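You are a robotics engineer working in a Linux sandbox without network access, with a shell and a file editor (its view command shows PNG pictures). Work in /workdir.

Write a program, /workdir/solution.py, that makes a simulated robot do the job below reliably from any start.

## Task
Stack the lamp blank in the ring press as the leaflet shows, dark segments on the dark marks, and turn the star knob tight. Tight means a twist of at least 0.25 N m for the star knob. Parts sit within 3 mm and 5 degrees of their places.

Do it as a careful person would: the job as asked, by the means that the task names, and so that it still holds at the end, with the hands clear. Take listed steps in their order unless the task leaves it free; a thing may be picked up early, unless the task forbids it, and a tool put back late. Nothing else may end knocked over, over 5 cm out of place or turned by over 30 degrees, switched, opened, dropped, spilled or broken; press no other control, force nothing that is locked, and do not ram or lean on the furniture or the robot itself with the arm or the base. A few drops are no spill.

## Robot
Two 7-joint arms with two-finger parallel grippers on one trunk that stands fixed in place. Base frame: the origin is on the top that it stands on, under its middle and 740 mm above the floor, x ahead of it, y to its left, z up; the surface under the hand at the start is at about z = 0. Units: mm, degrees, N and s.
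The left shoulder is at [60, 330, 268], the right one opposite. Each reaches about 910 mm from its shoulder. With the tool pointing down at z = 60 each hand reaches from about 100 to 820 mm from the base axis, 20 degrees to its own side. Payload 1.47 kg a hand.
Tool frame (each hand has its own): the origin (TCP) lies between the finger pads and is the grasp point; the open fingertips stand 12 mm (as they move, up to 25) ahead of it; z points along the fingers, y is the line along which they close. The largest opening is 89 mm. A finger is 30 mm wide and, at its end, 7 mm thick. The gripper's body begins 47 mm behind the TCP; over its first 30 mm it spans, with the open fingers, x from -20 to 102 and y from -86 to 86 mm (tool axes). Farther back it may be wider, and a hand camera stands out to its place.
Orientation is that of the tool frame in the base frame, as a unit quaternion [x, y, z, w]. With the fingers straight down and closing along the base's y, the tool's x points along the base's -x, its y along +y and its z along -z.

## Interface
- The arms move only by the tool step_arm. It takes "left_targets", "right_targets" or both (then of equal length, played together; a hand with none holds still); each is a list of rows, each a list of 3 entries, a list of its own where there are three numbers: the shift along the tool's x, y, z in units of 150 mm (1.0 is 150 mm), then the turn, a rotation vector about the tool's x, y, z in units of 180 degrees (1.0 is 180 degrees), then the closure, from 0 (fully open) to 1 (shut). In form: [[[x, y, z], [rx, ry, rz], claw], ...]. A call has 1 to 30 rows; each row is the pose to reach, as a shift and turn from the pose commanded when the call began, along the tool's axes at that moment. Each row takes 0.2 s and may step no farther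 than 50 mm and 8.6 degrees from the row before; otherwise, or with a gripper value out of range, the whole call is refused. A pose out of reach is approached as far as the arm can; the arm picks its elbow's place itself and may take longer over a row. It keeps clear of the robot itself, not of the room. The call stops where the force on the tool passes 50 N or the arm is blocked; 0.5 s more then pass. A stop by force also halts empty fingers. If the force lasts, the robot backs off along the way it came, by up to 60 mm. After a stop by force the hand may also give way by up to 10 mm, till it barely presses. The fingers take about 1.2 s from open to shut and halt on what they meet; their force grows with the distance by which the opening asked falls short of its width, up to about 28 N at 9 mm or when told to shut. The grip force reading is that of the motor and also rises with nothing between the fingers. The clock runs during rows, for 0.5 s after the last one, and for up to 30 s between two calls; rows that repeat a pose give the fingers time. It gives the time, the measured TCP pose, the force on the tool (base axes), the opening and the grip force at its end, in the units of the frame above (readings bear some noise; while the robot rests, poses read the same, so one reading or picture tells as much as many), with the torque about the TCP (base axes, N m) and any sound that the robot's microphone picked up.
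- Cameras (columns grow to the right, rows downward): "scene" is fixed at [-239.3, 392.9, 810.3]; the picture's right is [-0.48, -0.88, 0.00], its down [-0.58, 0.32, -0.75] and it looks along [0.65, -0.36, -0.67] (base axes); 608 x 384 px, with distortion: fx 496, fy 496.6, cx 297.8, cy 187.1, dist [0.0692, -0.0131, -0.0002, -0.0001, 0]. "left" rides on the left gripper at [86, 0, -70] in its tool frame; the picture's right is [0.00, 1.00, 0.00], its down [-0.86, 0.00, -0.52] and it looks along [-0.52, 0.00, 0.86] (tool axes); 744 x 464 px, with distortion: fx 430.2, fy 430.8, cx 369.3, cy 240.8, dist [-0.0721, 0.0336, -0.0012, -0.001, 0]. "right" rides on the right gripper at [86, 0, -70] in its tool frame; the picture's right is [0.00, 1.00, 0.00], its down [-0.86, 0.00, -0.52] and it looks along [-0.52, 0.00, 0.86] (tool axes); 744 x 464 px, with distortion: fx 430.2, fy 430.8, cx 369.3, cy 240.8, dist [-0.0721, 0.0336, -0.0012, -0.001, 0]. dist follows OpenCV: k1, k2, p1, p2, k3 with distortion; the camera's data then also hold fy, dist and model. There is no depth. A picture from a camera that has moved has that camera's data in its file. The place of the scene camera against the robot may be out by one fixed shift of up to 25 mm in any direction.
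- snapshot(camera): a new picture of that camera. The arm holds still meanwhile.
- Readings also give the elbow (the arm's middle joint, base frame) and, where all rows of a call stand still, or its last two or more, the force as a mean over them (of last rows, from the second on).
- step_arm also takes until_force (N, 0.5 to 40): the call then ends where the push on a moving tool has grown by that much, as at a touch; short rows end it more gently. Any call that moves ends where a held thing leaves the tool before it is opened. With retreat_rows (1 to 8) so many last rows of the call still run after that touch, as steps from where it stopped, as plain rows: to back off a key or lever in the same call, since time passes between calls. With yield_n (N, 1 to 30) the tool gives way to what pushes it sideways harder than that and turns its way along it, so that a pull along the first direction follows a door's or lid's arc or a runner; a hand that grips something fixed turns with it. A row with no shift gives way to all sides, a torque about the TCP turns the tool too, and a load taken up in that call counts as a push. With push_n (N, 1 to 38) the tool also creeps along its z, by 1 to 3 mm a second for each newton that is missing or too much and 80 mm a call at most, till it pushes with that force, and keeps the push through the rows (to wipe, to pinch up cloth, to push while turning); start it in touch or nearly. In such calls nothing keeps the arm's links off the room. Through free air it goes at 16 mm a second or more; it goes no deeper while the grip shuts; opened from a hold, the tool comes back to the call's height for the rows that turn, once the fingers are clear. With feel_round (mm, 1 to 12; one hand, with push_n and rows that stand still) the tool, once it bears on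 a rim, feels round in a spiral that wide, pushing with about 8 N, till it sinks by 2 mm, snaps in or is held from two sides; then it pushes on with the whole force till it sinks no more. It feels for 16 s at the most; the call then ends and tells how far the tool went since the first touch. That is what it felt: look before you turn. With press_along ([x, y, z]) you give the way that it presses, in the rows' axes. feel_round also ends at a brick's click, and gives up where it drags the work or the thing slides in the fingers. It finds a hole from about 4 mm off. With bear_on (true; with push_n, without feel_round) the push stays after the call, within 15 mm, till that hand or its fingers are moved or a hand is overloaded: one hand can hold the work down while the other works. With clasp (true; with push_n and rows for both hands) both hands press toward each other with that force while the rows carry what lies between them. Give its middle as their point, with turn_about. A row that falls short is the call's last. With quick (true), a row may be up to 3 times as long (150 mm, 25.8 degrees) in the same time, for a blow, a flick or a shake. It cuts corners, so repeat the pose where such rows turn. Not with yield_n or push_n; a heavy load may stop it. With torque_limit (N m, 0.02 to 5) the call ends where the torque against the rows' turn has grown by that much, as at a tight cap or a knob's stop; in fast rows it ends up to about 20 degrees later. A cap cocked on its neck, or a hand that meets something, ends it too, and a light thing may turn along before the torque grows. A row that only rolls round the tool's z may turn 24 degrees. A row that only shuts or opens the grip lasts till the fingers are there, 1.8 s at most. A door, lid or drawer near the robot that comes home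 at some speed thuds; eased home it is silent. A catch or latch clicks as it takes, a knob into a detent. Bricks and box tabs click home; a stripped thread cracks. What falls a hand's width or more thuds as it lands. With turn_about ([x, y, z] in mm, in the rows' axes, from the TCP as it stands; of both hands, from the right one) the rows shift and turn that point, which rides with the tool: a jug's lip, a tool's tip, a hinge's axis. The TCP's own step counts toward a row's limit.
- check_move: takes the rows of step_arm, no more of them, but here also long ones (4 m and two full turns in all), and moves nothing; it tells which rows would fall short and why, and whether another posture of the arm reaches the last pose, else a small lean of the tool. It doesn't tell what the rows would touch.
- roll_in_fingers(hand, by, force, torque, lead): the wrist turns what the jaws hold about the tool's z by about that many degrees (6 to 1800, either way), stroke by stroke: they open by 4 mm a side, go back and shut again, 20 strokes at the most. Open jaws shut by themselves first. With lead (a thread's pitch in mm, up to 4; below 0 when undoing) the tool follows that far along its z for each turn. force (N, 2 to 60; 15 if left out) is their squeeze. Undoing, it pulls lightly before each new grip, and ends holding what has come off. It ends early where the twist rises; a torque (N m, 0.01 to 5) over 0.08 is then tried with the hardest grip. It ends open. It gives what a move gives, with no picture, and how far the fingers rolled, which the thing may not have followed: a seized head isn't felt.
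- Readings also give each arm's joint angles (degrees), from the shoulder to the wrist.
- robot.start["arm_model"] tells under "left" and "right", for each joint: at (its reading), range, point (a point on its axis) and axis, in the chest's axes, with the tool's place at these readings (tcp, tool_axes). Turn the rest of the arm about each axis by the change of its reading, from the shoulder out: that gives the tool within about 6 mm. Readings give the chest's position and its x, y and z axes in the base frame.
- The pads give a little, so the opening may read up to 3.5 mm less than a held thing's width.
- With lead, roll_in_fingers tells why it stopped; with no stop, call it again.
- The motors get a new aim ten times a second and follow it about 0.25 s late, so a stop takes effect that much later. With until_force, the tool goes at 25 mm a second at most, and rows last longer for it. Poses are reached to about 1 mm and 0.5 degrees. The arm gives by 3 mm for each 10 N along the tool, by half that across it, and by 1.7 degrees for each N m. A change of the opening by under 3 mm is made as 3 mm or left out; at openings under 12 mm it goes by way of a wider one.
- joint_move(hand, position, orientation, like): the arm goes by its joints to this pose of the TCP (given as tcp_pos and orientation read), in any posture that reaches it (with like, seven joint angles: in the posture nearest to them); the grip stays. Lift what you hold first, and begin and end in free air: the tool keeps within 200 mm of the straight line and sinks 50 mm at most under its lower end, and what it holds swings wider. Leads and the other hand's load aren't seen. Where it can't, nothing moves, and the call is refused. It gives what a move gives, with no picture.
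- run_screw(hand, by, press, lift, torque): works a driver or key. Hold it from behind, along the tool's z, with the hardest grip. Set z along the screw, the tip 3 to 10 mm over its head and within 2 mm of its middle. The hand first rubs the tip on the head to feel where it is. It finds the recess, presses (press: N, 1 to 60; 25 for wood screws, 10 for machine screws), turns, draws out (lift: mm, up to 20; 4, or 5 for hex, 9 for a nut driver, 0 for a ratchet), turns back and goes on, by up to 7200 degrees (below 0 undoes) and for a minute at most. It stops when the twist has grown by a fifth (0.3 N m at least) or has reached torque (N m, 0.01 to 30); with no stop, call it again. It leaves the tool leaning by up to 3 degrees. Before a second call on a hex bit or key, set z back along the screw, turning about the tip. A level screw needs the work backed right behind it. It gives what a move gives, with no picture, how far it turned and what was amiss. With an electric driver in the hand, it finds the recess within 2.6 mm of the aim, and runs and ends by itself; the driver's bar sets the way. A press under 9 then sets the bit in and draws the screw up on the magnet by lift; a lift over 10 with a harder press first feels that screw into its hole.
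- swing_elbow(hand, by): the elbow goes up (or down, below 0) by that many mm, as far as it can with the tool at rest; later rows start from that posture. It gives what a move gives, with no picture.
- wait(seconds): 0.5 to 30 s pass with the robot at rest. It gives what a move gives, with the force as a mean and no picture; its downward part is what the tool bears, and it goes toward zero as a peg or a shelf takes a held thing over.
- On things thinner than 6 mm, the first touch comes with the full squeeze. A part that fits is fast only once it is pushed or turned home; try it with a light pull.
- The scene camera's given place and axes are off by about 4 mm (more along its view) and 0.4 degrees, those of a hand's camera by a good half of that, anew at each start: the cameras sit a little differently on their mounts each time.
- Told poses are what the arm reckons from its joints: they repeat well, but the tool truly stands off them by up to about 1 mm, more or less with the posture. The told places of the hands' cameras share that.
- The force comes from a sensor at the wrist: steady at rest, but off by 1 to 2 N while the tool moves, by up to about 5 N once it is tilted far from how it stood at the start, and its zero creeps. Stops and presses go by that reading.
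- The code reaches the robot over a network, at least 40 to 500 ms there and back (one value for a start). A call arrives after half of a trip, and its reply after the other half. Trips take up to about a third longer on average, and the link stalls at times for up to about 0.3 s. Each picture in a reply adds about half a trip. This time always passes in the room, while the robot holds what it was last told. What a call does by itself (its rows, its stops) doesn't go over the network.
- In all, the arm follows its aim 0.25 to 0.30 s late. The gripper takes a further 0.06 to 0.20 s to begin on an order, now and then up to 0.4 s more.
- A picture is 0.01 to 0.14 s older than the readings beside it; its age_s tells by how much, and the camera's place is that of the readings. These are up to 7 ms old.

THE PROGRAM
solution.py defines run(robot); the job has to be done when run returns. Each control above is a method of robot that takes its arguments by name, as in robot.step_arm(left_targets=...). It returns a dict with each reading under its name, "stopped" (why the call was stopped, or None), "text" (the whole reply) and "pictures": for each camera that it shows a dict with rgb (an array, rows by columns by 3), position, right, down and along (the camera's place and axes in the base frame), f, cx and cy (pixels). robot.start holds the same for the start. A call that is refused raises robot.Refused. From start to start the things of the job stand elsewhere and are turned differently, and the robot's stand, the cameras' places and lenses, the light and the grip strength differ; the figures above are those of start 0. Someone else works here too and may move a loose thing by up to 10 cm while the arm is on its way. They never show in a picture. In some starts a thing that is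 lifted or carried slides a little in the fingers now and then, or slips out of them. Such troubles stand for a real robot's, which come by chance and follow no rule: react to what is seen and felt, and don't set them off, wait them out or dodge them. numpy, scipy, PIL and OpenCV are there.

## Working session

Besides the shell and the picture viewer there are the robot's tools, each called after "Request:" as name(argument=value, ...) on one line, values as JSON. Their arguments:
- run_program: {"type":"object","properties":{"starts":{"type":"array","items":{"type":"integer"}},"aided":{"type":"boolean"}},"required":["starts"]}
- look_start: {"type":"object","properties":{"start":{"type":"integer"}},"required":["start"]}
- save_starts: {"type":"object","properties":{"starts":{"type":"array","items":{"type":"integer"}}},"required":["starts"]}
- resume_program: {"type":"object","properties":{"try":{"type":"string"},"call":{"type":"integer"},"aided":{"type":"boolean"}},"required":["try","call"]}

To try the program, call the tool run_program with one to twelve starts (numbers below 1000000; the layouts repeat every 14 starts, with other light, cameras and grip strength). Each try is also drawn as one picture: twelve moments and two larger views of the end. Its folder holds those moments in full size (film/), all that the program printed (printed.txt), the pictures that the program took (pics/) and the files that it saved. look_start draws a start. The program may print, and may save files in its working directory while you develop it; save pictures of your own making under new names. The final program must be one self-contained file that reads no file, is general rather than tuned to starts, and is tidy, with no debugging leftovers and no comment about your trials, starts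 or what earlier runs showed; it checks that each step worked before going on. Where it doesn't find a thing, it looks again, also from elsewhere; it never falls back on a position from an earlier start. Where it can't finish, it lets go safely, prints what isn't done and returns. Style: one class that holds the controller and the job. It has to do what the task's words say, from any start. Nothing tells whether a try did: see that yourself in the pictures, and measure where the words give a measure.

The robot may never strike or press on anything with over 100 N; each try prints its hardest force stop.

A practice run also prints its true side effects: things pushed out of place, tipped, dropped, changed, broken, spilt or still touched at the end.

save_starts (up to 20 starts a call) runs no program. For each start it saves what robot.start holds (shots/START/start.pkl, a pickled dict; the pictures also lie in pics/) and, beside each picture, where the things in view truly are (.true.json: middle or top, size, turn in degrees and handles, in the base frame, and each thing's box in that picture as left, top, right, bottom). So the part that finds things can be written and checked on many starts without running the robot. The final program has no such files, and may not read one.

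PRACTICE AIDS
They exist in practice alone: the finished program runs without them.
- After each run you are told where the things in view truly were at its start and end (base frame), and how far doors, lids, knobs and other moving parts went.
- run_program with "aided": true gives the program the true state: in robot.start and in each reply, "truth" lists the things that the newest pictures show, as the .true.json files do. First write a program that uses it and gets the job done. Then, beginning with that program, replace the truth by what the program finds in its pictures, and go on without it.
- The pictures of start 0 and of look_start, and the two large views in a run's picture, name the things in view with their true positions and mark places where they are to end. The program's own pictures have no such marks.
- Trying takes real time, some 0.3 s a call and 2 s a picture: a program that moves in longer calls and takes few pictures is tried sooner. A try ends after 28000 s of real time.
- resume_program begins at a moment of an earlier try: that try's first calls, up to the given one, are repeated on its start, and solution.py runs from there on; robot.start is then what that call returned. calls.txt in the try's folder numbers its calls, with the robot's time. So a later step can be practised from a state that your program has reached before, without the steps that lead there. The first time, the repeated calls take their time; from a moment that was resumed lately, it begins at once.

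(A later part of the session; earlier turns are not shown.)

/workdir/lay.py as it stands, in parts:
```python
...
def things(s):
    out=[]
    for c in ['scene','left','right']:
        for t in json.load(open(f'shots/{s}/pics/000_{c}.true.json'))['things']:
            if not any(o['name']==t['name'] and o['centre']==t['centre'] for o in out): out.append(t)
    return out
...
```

View /workdir/pics/lay.png

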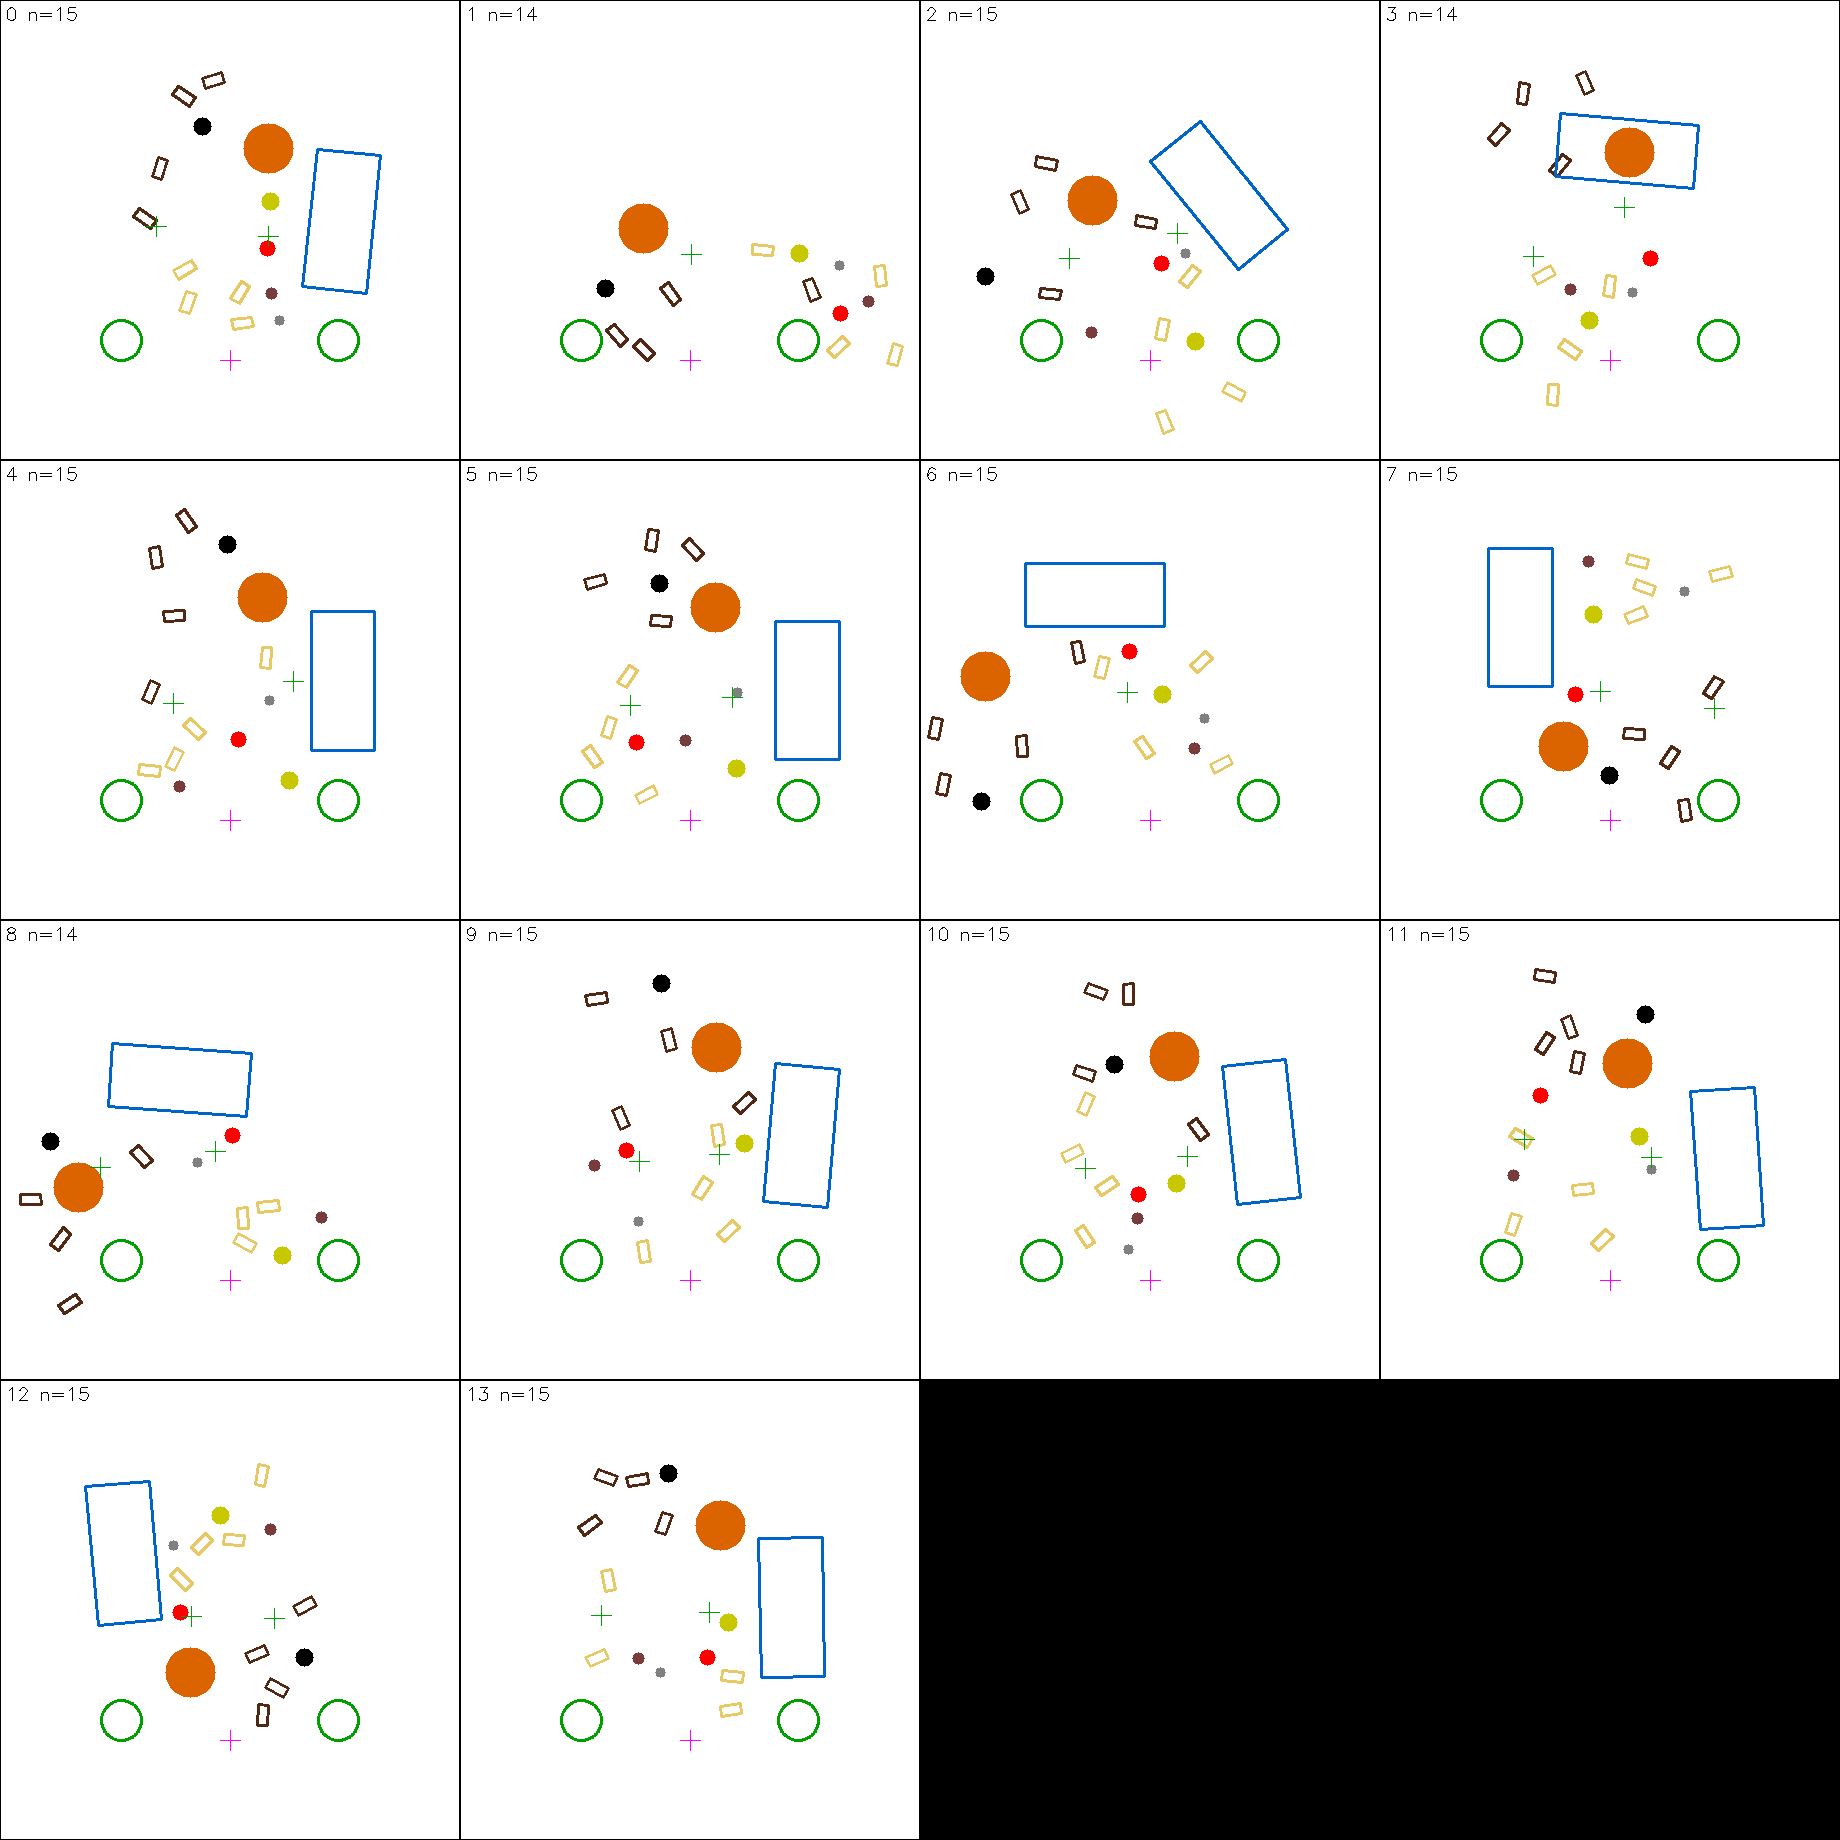

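View /workdir/pics/h_a.png

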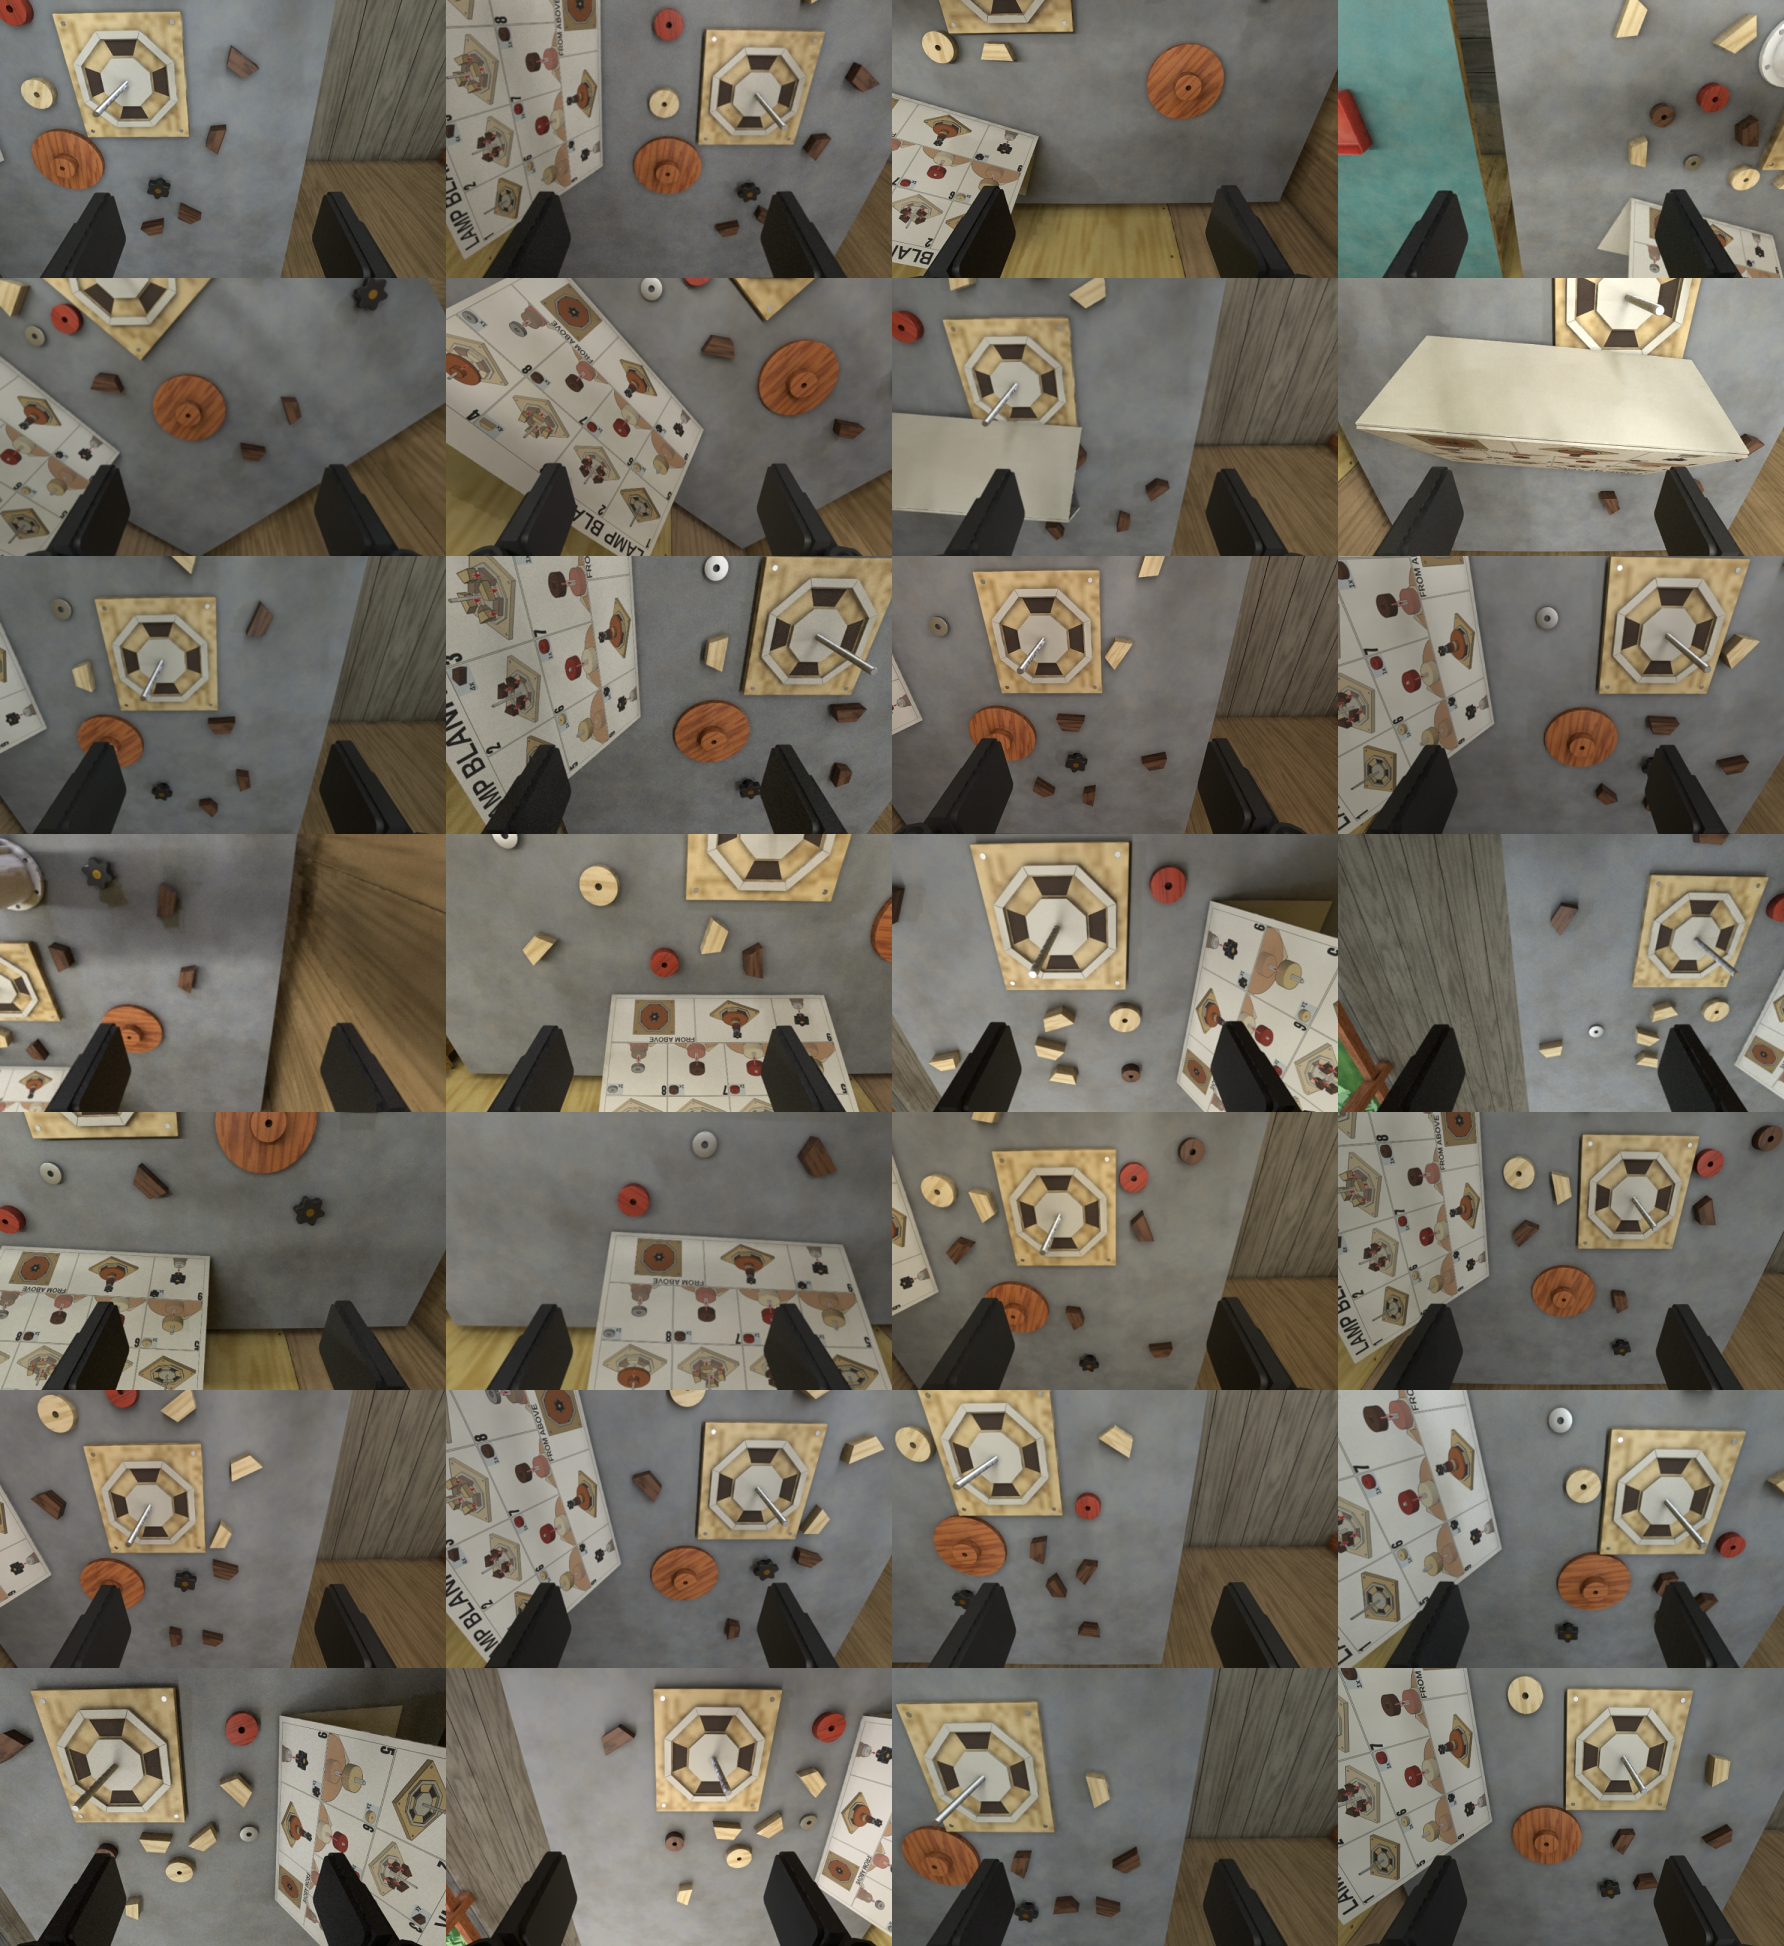

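Request:
save_starts(starts=[14,15,16,17,18,19,20,21,22,23,24,25,26,27,31,45,59,73,1003,100001])

```text
shots/14: start.pkl, pics/000_scene.true.json, pics/000_right.true.json, pics/000_left.true.json
shots/15: start.pkl, pics/000_scene.true.json, pics/000_right.true.json, pics/000_left.true.json
shots/16: start.pkl, pics/000_scene.true.json, pics/000_right.true.json, pics/000_left.true.json
shots/17: start.pkl, pics/000_scene.true.json, pics/000_right.true.json, pics/000_left.true.json
shots/18: start.pkl, pics/000_scene.true.json, pics/000_right.true.json, pics/000_left.true.json
shots/19: start.pkl, pics/000_scene.true.json, pics/000_right.true.json, pics/000_left.true.json
shots/20: start.pkl, pics/000_scene.true.json, pics/000_right.true.json, pics/000_left.true.json
shots/21: start.pkl, pics/000_scene.true.json, pics/000_right.true.json, pics/000_left.true.json
shots/22: start.pkl, pics/000_scene.true.json, pics/000_right.true.json, pics/000_left.true.json
shots/23: start.pkl, pics/000_scene.true.json, pics/000_right.true.json, pics/000_left.true.json
shots/24: start.pkl, pics/000_scene.true.json, pics/000_right.true.json, pics/000_left.true.json
shots/25: start.pkl, pics/000_scene.true.json, pics/000_right.true.json, pics/000_left.true.json
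shots/26: start.pkl, pics/000_scene.true.json, pics/000_right.true.json, pics/000_left.true.json
shots/27: start.pkl, pics/000_scene.true.json, pics/000_right.true.json, pics/000_left.true.json
shots/31: start.pkl, pics/000_scene.true.json, pics/000_right.true.json, pics/000_left.true.json
shots/45: start.pkl, pics/000_scene.true.json, pics/000_right.true.json, pics/000_left.true.json
shots/59: start.pkl, pics/000_scene.true.json, pics/000_right.true.json, pics/000_left.true.json
shots/73: start.pkl, pics/000_scene.true.json, pics/000_right.true.json, pics/000_left.true.json
shots/1003: start.pkl, pics/000_scene.true.json, pics/000_right.true.json, pics/000_left.true.json
shots/100001: start.pkl, pics/000_scene.true.json, pics/000_right.true.json, pics/000_left.true.json
```

Request:
look_start(start=3)

```text
t: 0.0
left_tcp_pos: [314.6, 233.2, 389.0]
left_orientation: [0.0, 1.0, -0.001, 0.002]
left_wrist_force: [0.0, 0.0, 0.0]
left_wrist_torque: [0.0, 0.0, 0.0]
left_opening: 88.8
left_grip_force: 0.0
left_joint angles: [58.2, -42.8, -21.7, 122.9, -14.7, 97.4, -140.0]
left_elbow: [-9.9, 478.9, 515.8]
right_tcp_pos: [460.8, -43.8, 359.9]
right_orientation: [0.001, 1.0, 0.0, 0.0]
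right_wrist_force: [0.0, 0.0, 0.0]
right_wrist_torque: [0.0, 0.0, 0.0]
right_opening: 88.8
right_grip_force: 0.1
right_joint angles: [26.6, 3.3, 9.3, 91.6, -0.5, 85.2, -144.0]
right_elbow: [116.8, -291.9, 557.9]
chest position: [-0.0, -0.0, 268.1]
chest axes: [[1.0, -0.0004, 0.0], [0.0004, 1.0, 0.0], [0.0, 0.0, 1.0]]
pictures: runs/003_start3/pics/000_scene.png, runs/003_start3/pics/000_right.png, runs/003_start3/pics/000_left.png
```

```bash
cd /workdir; python3 -c "
from lay import *
import os
for s in sorted(map(int,os.listdir('shots')),key=lambda s:(s%14,s)):
    T=things(s); st=pickle.load(open(f'shots/{s}/start.pkl','rb'))
    print(s%14,s,len(T),st['left_tcp_pos'],st['right_tcp_pos'],[(t['name'][:5],t['centre'],t['yaw'],t['tilt']) for t in T if t['name'] in('leaflet','shoulder disc','star knob')])
"; python3 -c "
import cv2,numpy as np
ims=[cv2.imread(f'shots/{i}/pics/000_scene.png') for i in [3,17,31,45,59,73]]
cv2.imwrite('pics/sc_a.png',np.vstack([np.hstack(ims[i:i+3]) for i in range(0,6,3)]))"
```

```text
0 0 15 [406.0, 222.1, 405.5] [373.3, -118.0, 422.6] [('shoul', [640.0, -116.0, 18.0], 172.0, 0), ('star ', [707.0, 82.0, 15.0], -15.0, 0), ('leafl', [420.0, -339.0, 133.0], 174.0, 0)]
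0 14 15 [353.1, 169.5, 427.4] [362.7, -147.1, 439.1] [('shoul', [640.0, -116.0, 18.0], 172.0, 0), ('star ', [707.0, 82.0, 15.0], -15.0, 0), ('leafl', [421.0, -339.0, 133.0], 174.0, 0)]
1 1 14 [320.5, -5.4, 446.7] [68.0, -730.6, 367.5] [('shoul', [399.0, 142.0, 18.0], 142.0, 0), ('star ', [217.0, 257.0, 15.0], 67.0, 0)]
1 15 14 [315.7, -54.5, 375.9] [68.3, -730.6, 414.8] [('shoul', [399.0, 143.0, 18.0], 142.0, 0), ('star ', [217.0, 257.0, 15.0], 67.0, 0)]
2 2 15 [306.2, 244.1, 425.6] [383.3, -82.5, 405.9] [('shoul', [482.0, 175.0, 18.0], -36.0, 0), ('star ', [253.0, 498.0, 15.0], 143.0, 0), ('leafl', [499.0, -210.0, 133.0], -141.0, 0)]
2 16 15 [319.3, 227.3, 393.7] [383.5, -79.6, 405.5] [('shoul', [482.0, 175.0, 18.0], -36.0, 0), ('star ', [253.0, 498.0, 15.0], 143.0, 0), ('leafl', [499.0, -210.0, 133.0], -141.0, 0)]
3 3 14 [314.6, 233.2, 389.0] [460.8, -43.8, 359.9] [('shoul', [630.0, -58.0, 18.0], -115.0, 0), ('leafl', [633.0, -52.0, 87.0], -95.0, 104)]
3 17 15 [345.2, 308.0, 385.8] [462.6, -23.8, 396.0] [('shoul', [630.0, -58.0, 18.0], -115.0, 0), ('star ', [683.0, 103.0, 15.0], 158.0, 0), ('leafl', [633.0, -52.0, 87.0], -95.0, 104)]
3 31 13 [378.5, 266.3, 362.1] [456.2, -79.7, 384.8] [('shoul', [630.0, -58.0, 18.0], -115.0, 0), ('star ', [683.0, 103.0, 15.0], 158.0, 0), ('leafl', [633.0, -52.0, 87.0], -95.0, 104)]
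3 45 14 [338.1, 314.9, 421.7] [493.8, -90.1, 354.2] [('shoul', [630.0, -58.0, 18.0], -115.0, 0), ('star ', [683.0, 103.0, 15.0], 158.0, 0), ('leafl', [633.0, -52.0, 87.0], -95.0, 104)]
3 59 14 [293.0, 260.9, 443.4] [459.5, -53.9, 357.2] [('shoul', [630.0, -58.0, 18.0], -115.0, 0), ('leafl', [633.0, -52.0, 87.0], -95.0, 104)]
3 73 14 [369.4, 278.7, 346.0] [385.1, -70.7, 346.3] [('star ', [683.0, 103.0, 15.0], 158.0, 0), ('leafl', [633.0, -52.0, 87.0], -95.0, 104)]
4 4 15 [352.6, 170.9, 410.9] [420.6, -193.4, 362.5] [('shoul', [673.0, -99.0, 18.0], -51.0, 0), ('star ', [834.0, 7.0, 15.0], -105.0, 0), ('leafl', [421.0, -342.0, 133.0], 180.0, 0)]
4 18 15 [369.0, 130.5, 390.0] [414.7, -205.4, 416.0] [('shoul', [673.0, -99.0, 18.0], -51.0, 0), ('star ', [834.0, 6.0, 15.0], -105.0, 0), ('leafl', [421.0, -342.0, 133.0], 180.0, 0)]
5 5 15 [348.0, 179.6, 408.3] [370.0, -129.2, 369.5] [('shoul', [643.0, -77.0, 18.0], 173.0, 0), ('star ', [717.0, 92.0, 15.0], 162.0, 0), ('leafl', [393.0, -357.0, 133.0], -180.0, 0)]
5 19 15 [356.4, 162.2, 416.4] [357.4, -160.1, 432.7] [('shoul', [643.0, -77.0, 18.0], 173.0, 0), ('star ', [717.0, 92.0, 15.0], 162.0, 0), ('leafl', [393.0, -357.0, 133.0], -180.0, 0)]
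6 6 15 [68.9, 730.3, 433.6] [385.8, 67.1, 348.9] [('shoul', [435.0, 499.0, 18.0], 86.0, 0), ('star ', [55.0, 510.0, 15.0], -169.0, 0), ('leafl', [682.0, 167.0, 133.0], -90.0, 0)]
6 20 15 [331.4, 362.5, 387.5] [390.9, 23.5, 394.4] [('shoul', [435.0, 499.0, 18.0], 86.0, 0), ('star ', [55.0, 510.0, 15.0], -169.0, 0), ('leafl', [682.0, 167.0, 133.0], -90.0, 0)]
7 7 15 [390.5, 30.1, 321.1] [336.7, -317.1, 412.9] [('shoul', [223.0, 141.0, 18.0], -91.0, 0), ('star ', [135.0, 1.0, 15.0], 67.0, 0), ('leafl', [614.0, 271.0, 133.0], 0.0, 0)]
7 21 15 [461.9, 33.5, 394.2] [319.0, -227.0, 409.7] [('shoul', [223.0, 141.0, 18.0], -91.0, 0), ('star ', [135.0, 1.0, 15.0], 67.0, 0), ('leafl', [614.0, 271.0, 133.0], 0.0, 0)]
8 8 14 [341.0, 391.3, 380.3] [389.1, 44.8, 341.8] [('shoul', [281.0, 460.0, 18.0], -1.0, 0), ('star ', [421.0, 545.0, 15.0], 142.0, 0), ('leafl', [606.0, 152.0, 133.0], -94.0, 0)]
8 22 13 [307.3, 398.5, 415.1] [391.9, 6.8, 375.6] [('shoul', [281.0, 460.0, 18.0], -1.0, 0), ('star ', [421.0, 545.0, 15.0], 142.0, 0), ('leafl', [606.0, 152.0, 133.0], -94.0, 0)]
9 9 15 [360.2, 153.9, 404.4] [381.5, -88.1, 443.5] [('shoul', [705.0, -81.0, 18.0], -18.0, 0), ('star ', [898.0, 86.0, 15.0], 79.0, 0), ('leafl', [438.0, -338.0, 133.0], 175.0, 0)]
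9 23 15 [352.1, 170.3, 414.4] [367.7, -135.7, 425.3] [('shoul', [705.0, -81.0, 18.0], -18.0, 0), ('star ', [898.0, 86.0, 15.0], 79.0, 0), ('leafl', [438.0, -338.0, 133.0], 175.0, 0)]
9 1003 14 [351.1, 175.8, 413.6] [364.0, -144.3, 416.1] [('shoul', [705.0, -81.0, 18.0], -18.0, 0), ('star ', [898.0, 86.0, 15.0], 79.0, 0), ('leafl', [438.0, -338.0, 133.0], 175.0, 0)]
10 10 15 [338.8, 195.8, 408.7] [374.4, -113.4, 407.1] [('shoul', [678.0, -73.0, 18.0], -50.0, 0), ('star ', [653.0, 109.0, 15.0], -133.0, 0), ('leafl', [449.0, -338.0, 133.0], -174.0, 0)]
10 24 15 [349.1, 177.4, 433.1] [373.8, -116.4, 426.0] [('shoul', [678.0, -73.0, 18.0], -50.0, 0), ('star ', [653.0, 109.0, 15.0], -133.0, 0), ('leafl', [449.0, -338.0, 133.0], -174.0, 0)]
11 11 15 [426.9, 259.2, 407.3] [370.2, -126.3, 356.9] [('shoul', [657.0, -54.0, 18.0], 99.0, 0), ('star ', [805.0, -109.0, 15.0], 118.0, 0), ('leafl', [368.0, -355.0, 133.0], -176.0, 0)]
11 25 15 [347.1, 180.5, 438.5] [380.1, -91.8, 435.5] [('shoul', [657.0, -54.0, 18.0], 99.0, 0), ('star ', [805.0, -108.0, 15.0], 118.0, 0), ('leafl', [368.0, -355.0, 133.0], -176.0, 0)]
12 12 15 [373.5, 116.9, 347.6] [368.1, -135.4, 397.8] [('shoul', [205.0, 119.0, 18.0], 17.0, 0), ('star ', [249.0, -227.0, 15.0], -160.0, 0), ('leafl', [566.0, 322.0, 133.0], 5.0, 0)]
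12 26 15 [365.1, 140.8, 418.6] [341.2, -191.8, 357.7] [('shoul', [205.0, 119.0, 18.0], 17.0, 0), ('star ', [249.0, -227.0, 15.0], -160.0, 0), ('leafl', [566.0, 322.0, 133.0], 5.0, 0)]
13 13 15 [377.2, 269.0, 343.7] [386.9, -60.5, 405.9] [('shoul', [650.0, -91.0, 18.0], 180.0, 0), ('star ', [807.0, 66.0, 15.0], -105.0, 0), ('leafl', [402.0, -308.0, 133.0], -179.0, 0)]
13 27 15 [308.3, 242.6, 448.7] [380.2, -91.9, 420.4] [('shoul', [650.0, -91.0, 18.0], 180.0, 0), ('star ', [807.0, 66.0, 15.0], -105.0, 0), ('leafl', [402.0, -308.0, 133.0], -179.0, 0)]
13 100001 15 [337.3, 198.4, 383.1] [389.0, -42.5, 368.1] [('shoul', [650.0, -91.0, 18.0], 180.0, 0), ('star ', [807.0, 66.0, 15.0], -105.0, 0), ('leafl', [402.0, -308.0, 133.0], -179.0, 0)]
```

View /workdir/pics/sc_a.png

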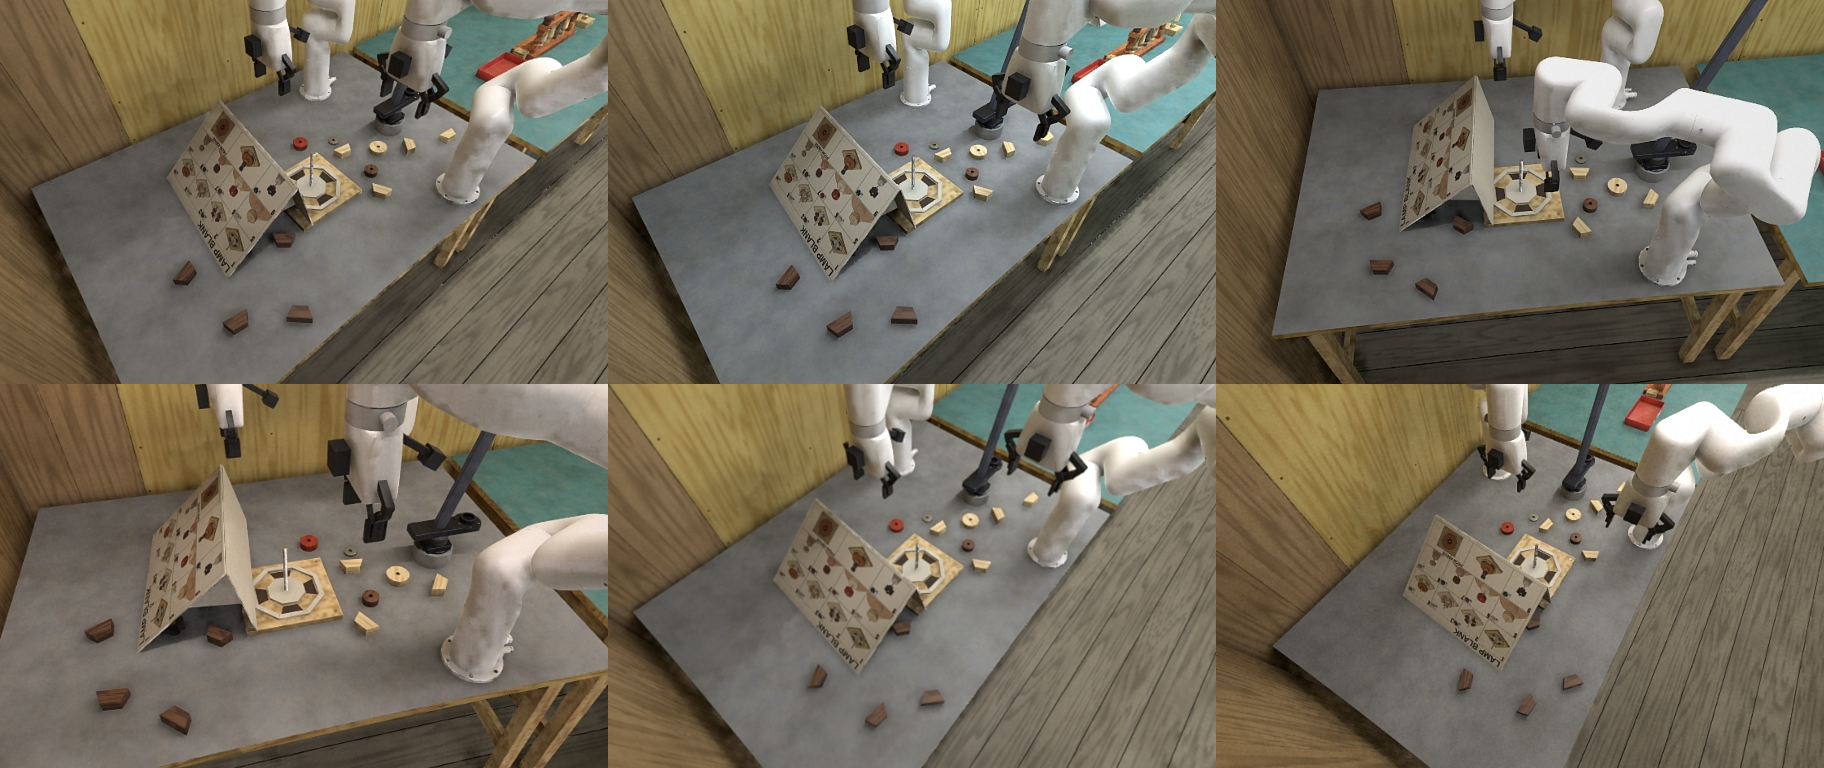

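```bash
cd /workdir; cat > devlib.py <<'E'
import numpy as np, cv2, pickle, os
from scipy.spatial.transform import Rotation as Rot
def down(yaw):
    return Rot.from_euler('z',yaw,degrees=True).as_matrix()@np.array([[-1,0,0],[0,1,0],[0,0,-1.]])
class Dev:
    def __init__(s,robot):
        s.r=robot; s.last=robot.start
        s.p={h:np.array(s.last[h+'_tcp_pos'],float) for h in('left','right')}
        s.R={h:Rot.from_quat(s.last[h+'_orientation']).as_matrix() for h in('left','right')}
        s.c={h:max(0,1-s.last[h+'_opening']/89) for h in('left','right')}; s.n=0
    def rows(s,h,p,R,c,step=45,ang=8):
        d=s.R[h].T@(np.array(p,float)-s.p[h]); w=Rot.from_matrix(s.R[h].T@R).as_rotvec(degrees=True)
        n=max(1,int(np.ceil(max(np.linalg.norm(d)/step,np.linalg.norm(w)/ang))))
        return [[list(d*k/n/150),list(w*k/n/180),c] for k in range(1,n+1)]
    def move(s,h,p=None,R=None,c=None,step=45,ang=8,hold=0,**kw):
        p=s.p[h] if p is None else np.array(p,float); R=s.R[h] if R is None else R; c=s.c[h] if c is None else c
        rows=s.rows(h,p,R,c,step,ang); rows+=[rows[-1]]*hold
        assert len(rows)<=30,len(rows)
        o=s.r.step_arm(**{h+'_targets':rows},**kw); s.last=o
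        s.p[h],s.R[h],s.c[h]=p,R,c
        m=np.array(o[h+'_tcp_pos']); Rm=Rot.from_quat(o[h+'_orientation']).as_matrix()
        print(h,'t',o['t'],'to',p.round(1),'err',(m-p).round(1),Rot.from_matrix(Rm@R.T).as_rotvec(degrees=True).round(2),'F',o[h+'_wrist_force'],'T',o[h+'_wrist_torque'],'op',o[h+'_opening'],o[h+'_grip_force'],'J',o[h+'_joint angles'],o['stopped'],list(o.get('pictures',{})))
        if o['stopped']: s.p[h],s.R[h]=m,Rm; print(o['text'])
        return o
    def snap(s,cam,name=None):
        o=s.r.snapshot(camera=cam); s.n+=1
        pickle.dump(o,open(f'snap_{name or s.n}.pkl','wb')); return o
E
cat > solution.py <<'E'
import sys; sys.path.insert(0,'/workdir')
from devlib import *
def run(robot):
    print(os.getcwd(), [m for m in dir(robot) if not m.startswith('_')])
    d=Dev(robot)
    o=d.move('left',[350,400,400],down(0)); print(o['text']); print(o.keys())
    R=down(-90)@Rot.from_euler('y',-28,degrees=True).as_matrix()
    print(R@[-.52,0,.86])
    for cam in ([420,80,380],[520,-50,300],[330,-50,300]):
        p=np.array(cam)-R@[86,0,-70]
        d.move('right',p,R,c=1.0); o=d.snap('right')
    print(o['text'])
    d.move('right',[300,-150,400],down(0),c=0)
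    R=down(0)@Rot.from_euler('y',25,degrees=True).as_matrix()
    print(R@[-.52,0,.86])
    d.move('left',np.array([470,60,300])-R@[86,0,-70],R); d.snap('left')
    d.move('left',[470,60,200],down(0)); d.snap('left')
    d.move('left',[470,160,120],down(-90)); d.snap('left')
    d.move('left',[429,258,120],down(0)); d.snap('left')
    d.move('left',[429,258,60],down(0)); d.snap('left')
    d.move('left',[429,258,220],down(0))
    d.move('left',[707,82,100],down(0)); d.snap('left')
    o=robot.check_move(left_targets=[[[-1.5,0,0.3],[0,0,0],0]]); print(o)
    o=robot.check_move(left_targets=[[[0.5,0,0],[0,0,0],0]]); print(o)
    o=robot.check_move(left_targets=[[[0.0,0,0],[0,0,.9],0],[[0.0,0,0],[0,0,-.9],0]]); print(o)
E
```

```text
(no output)
```

Request:
run_program(starts=[0], aided=true)

```text
start 0: the program ran to its end; ended at 34 s after 24 calls; force stops 0; side effects: none; picture: runs/004_start0/film.png
truly, at the start (base frame, mm): dark segment middle [429.0, 258.0, 13.0], turned -126.0 degrees; pale segment middle [274.0, 136.0, 13.0], turned 121.0 degrees; dark segment middle [799.0, 140.0, 13.0], turned -124.0 degrees; pale segment middle [174.0, 127.0, 13.0], turned -20.0 degrees; dark segment middle [580.0, 212.0, 13.0], turned 163.0 degrees; pale segment middle [204.0, -31.0, 13.0], turned -32.0 degrees; dark segment middle [847.0, 50.0, 13.0], turned -74.0 degrees; pale segment middle [111.0, -38.0, 13.0], turned -82.0 degrees; shoulder disc middle [640.0, -116.0, 18.0], turned 172.0 degrees; large neck ring middle [481.0, -123.0, 10.0], turned 152.0 degrees; middle neck ring middle [338.0, -114.0, 10.0], turned -173.0 degrees; small neck ring middle [201.0, -125.0, 10.0], turned -23.0 degrees; thick washer middle [121.0, -151.0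, 5.0], turned -119.0 degrees; star knob middle [707.0, 82.0, 15.0], turned -15.0 degrees; leaflet middle [420.0, -339.0, 133.0], turned 174.0 degrees
truly, at the end (base frame, mm): dark segment middle [429.0, 258.0, 13.0], turned -126.0 degrees; pale segment middle [274.0, 136.0, 13.0], turned 121.0 degrees; dark segment middle [799.0, 140.0, 13.0], turned -124.0 degrees; pale segment middle [174.0, 127.0, 13.0], turned -20.0 degrees; dark segment middle [580.0, 212.0, 13.0], turned 163.0 degrees; pale segment middle [204.0, -31.0, 13.0], turned -32.0 degrees; dark segment middle [847.0, 50.0, 13.0], turned -74.0 degrees; pale segment middle [111.0, -38.0, 13.0], turned -82.0 degrees; shoulder disc middle [640.0, -116.0, 18.0], turned 172.0 degrees; large neck ring middle [481.0, -123.0, 10.0], turned 152.0 degrees; middle neck ring middle [338.0, -114.0, 10.0], turned -173.0 degrees; small neck ring middle [201.0, -125.0, 10.0], turned -23.0 degrees; thick washer middle [121.0, -151.0, 5.0], turned -119.0 degrees; star knob middle [707.0, 82.0, 15.0], turned -15.0 degrees; leaflet middle [420.0, -339.0, 133.0], turned 174.0 degrees
s': {}}
{'stopped': None, 'text': 'left hand would fall short: row 1, 2 (row 1: joint 7 at its end (1 is at the shoulder); short by 0.0 mm and 107.0 degrees; another posture of the arm reaches the last pose)', 'left hand would fall short': 'row 1, 2 (row 1: joint 7 at its end (1 is at the shoulder); short by 0.0 mm and 107.0 degrees; another posture of the arm reaches the last pose)', 'truth': [{'name': 'dark segment', 'centre': [429.0, 258.0, 13.0], 'size': [62.0, 30.0, 26.0], 'yaw': -126.0, 'tilt': 0, 'foot_top_z': [0.0, 26.0]}, {'name': 'pale segment', 'centre': [274.0, 136.0, 13.0], 'size': [62.0, 30.0, 26.0], 'yaw': 121.0, 'tilt':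 0, 'foot_top_z': [0.0, 26.0]}, {'name': 'dark segment', 'centre': [799.0, 140.0, 13.0], 'size': [62.0, 30.0, 26.0], 'yaw': -124.0, 'tilt': 0, 'foot_top_z': [0.0, 26.0]}, {'name': 'pale segment', 'centre': [174.0, 127.0, 13.0], 'size': [62.0, 30.0, 26.0], 'yaw': -20.0, 'tilt': 0, 'foot_top_z': [0.0, 26.0]}, {'name': 'dark segment', 'centre': [580.0, 212.0, 13.0], 'size': [62.0, 30.0, 26.0], 'yaw': 163.0, 'tilt': 0, 'foot_top_z': [0.0, 26.0]}, {'name': 'pale segment', 'centre': [204.0, -31.0, 13.0], 'size': [62.0, 30.0, 26.0], 'yaw': -32.0, 'tilt': 0, 'foot_top_z': [0.0, 26.0]}, {'name': 'dark segment', 'centre': [847.0, 50.0, 13.0], 'size': [62.0, 30.0, 26.0], 'yaw': -74.0, 'tilt': 0, 'foot_top_z': [0.0, 26.0]}, {'name': 'pale segment', 'centre': [111.0, -38.0, 13.0], 'size': [62.0, 30.0, 26.0], 'yaw': -82.0, 'tilt': 0, 'foot_top_z': [0.0, 26.0]}, {'name': 'shoulder disc', 'centre': [640.0, -116.0, 18.0], 'size': [156.0, 156.0, 36.0], 'yaw': 172.0, 'tilt': 0, 'foot_top_z': [0.0, 36.0]}, {'name': 'large neck ring', 'centre': [481.0, -123.0, 10.0], 'size': [58.0, 58.0, 20.0], 'yaw': 152.0, 'tilt': 0, 'foot_top_z': [0.0, 20.0]}, {'name': 'middle neck ring', 'centre': [338.0, -114.0, 10.0], 'size': [50.0, 50.0, 20.0], 'yaw': -173.0, 'tilt': 0, 'foot_top_z': [0.0, 20.0]}, {'name': 'small neck ring', 'centre': [201.0, -125.0, 10.0], 'size': [42.0, 42.0, 20.0], 'yaw': -23.0, 'tilt': 0, 'foot_top_z': [0.0, 20.0]}, {'name': 'thick washer', 'centre': [121.0, -151.0, 5.0], 'size': [36.0, 36.0, 9.0], 'yaw': -119.0, 'tilt': 0, 'foot_top_z': [0.0, 9.0]}, {'name': 'star knob', 'centre': [707.0, 82.0, 15.0], 'size': [56.0, 55.0, 30.0], 'yaw': -15.0, 'tilt': 0, 'foot_top_z': [0.0, 30.0]}, {'name': 'leaflet', 'centre': [420.0, -339.0, 133.0], 'size': [420.0, 193.0, 265.0], 'yaw': 174.0, 'tilt':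 0, 'foot_top_z': [0.0, 265.0]}], 'pictures': {}}
```

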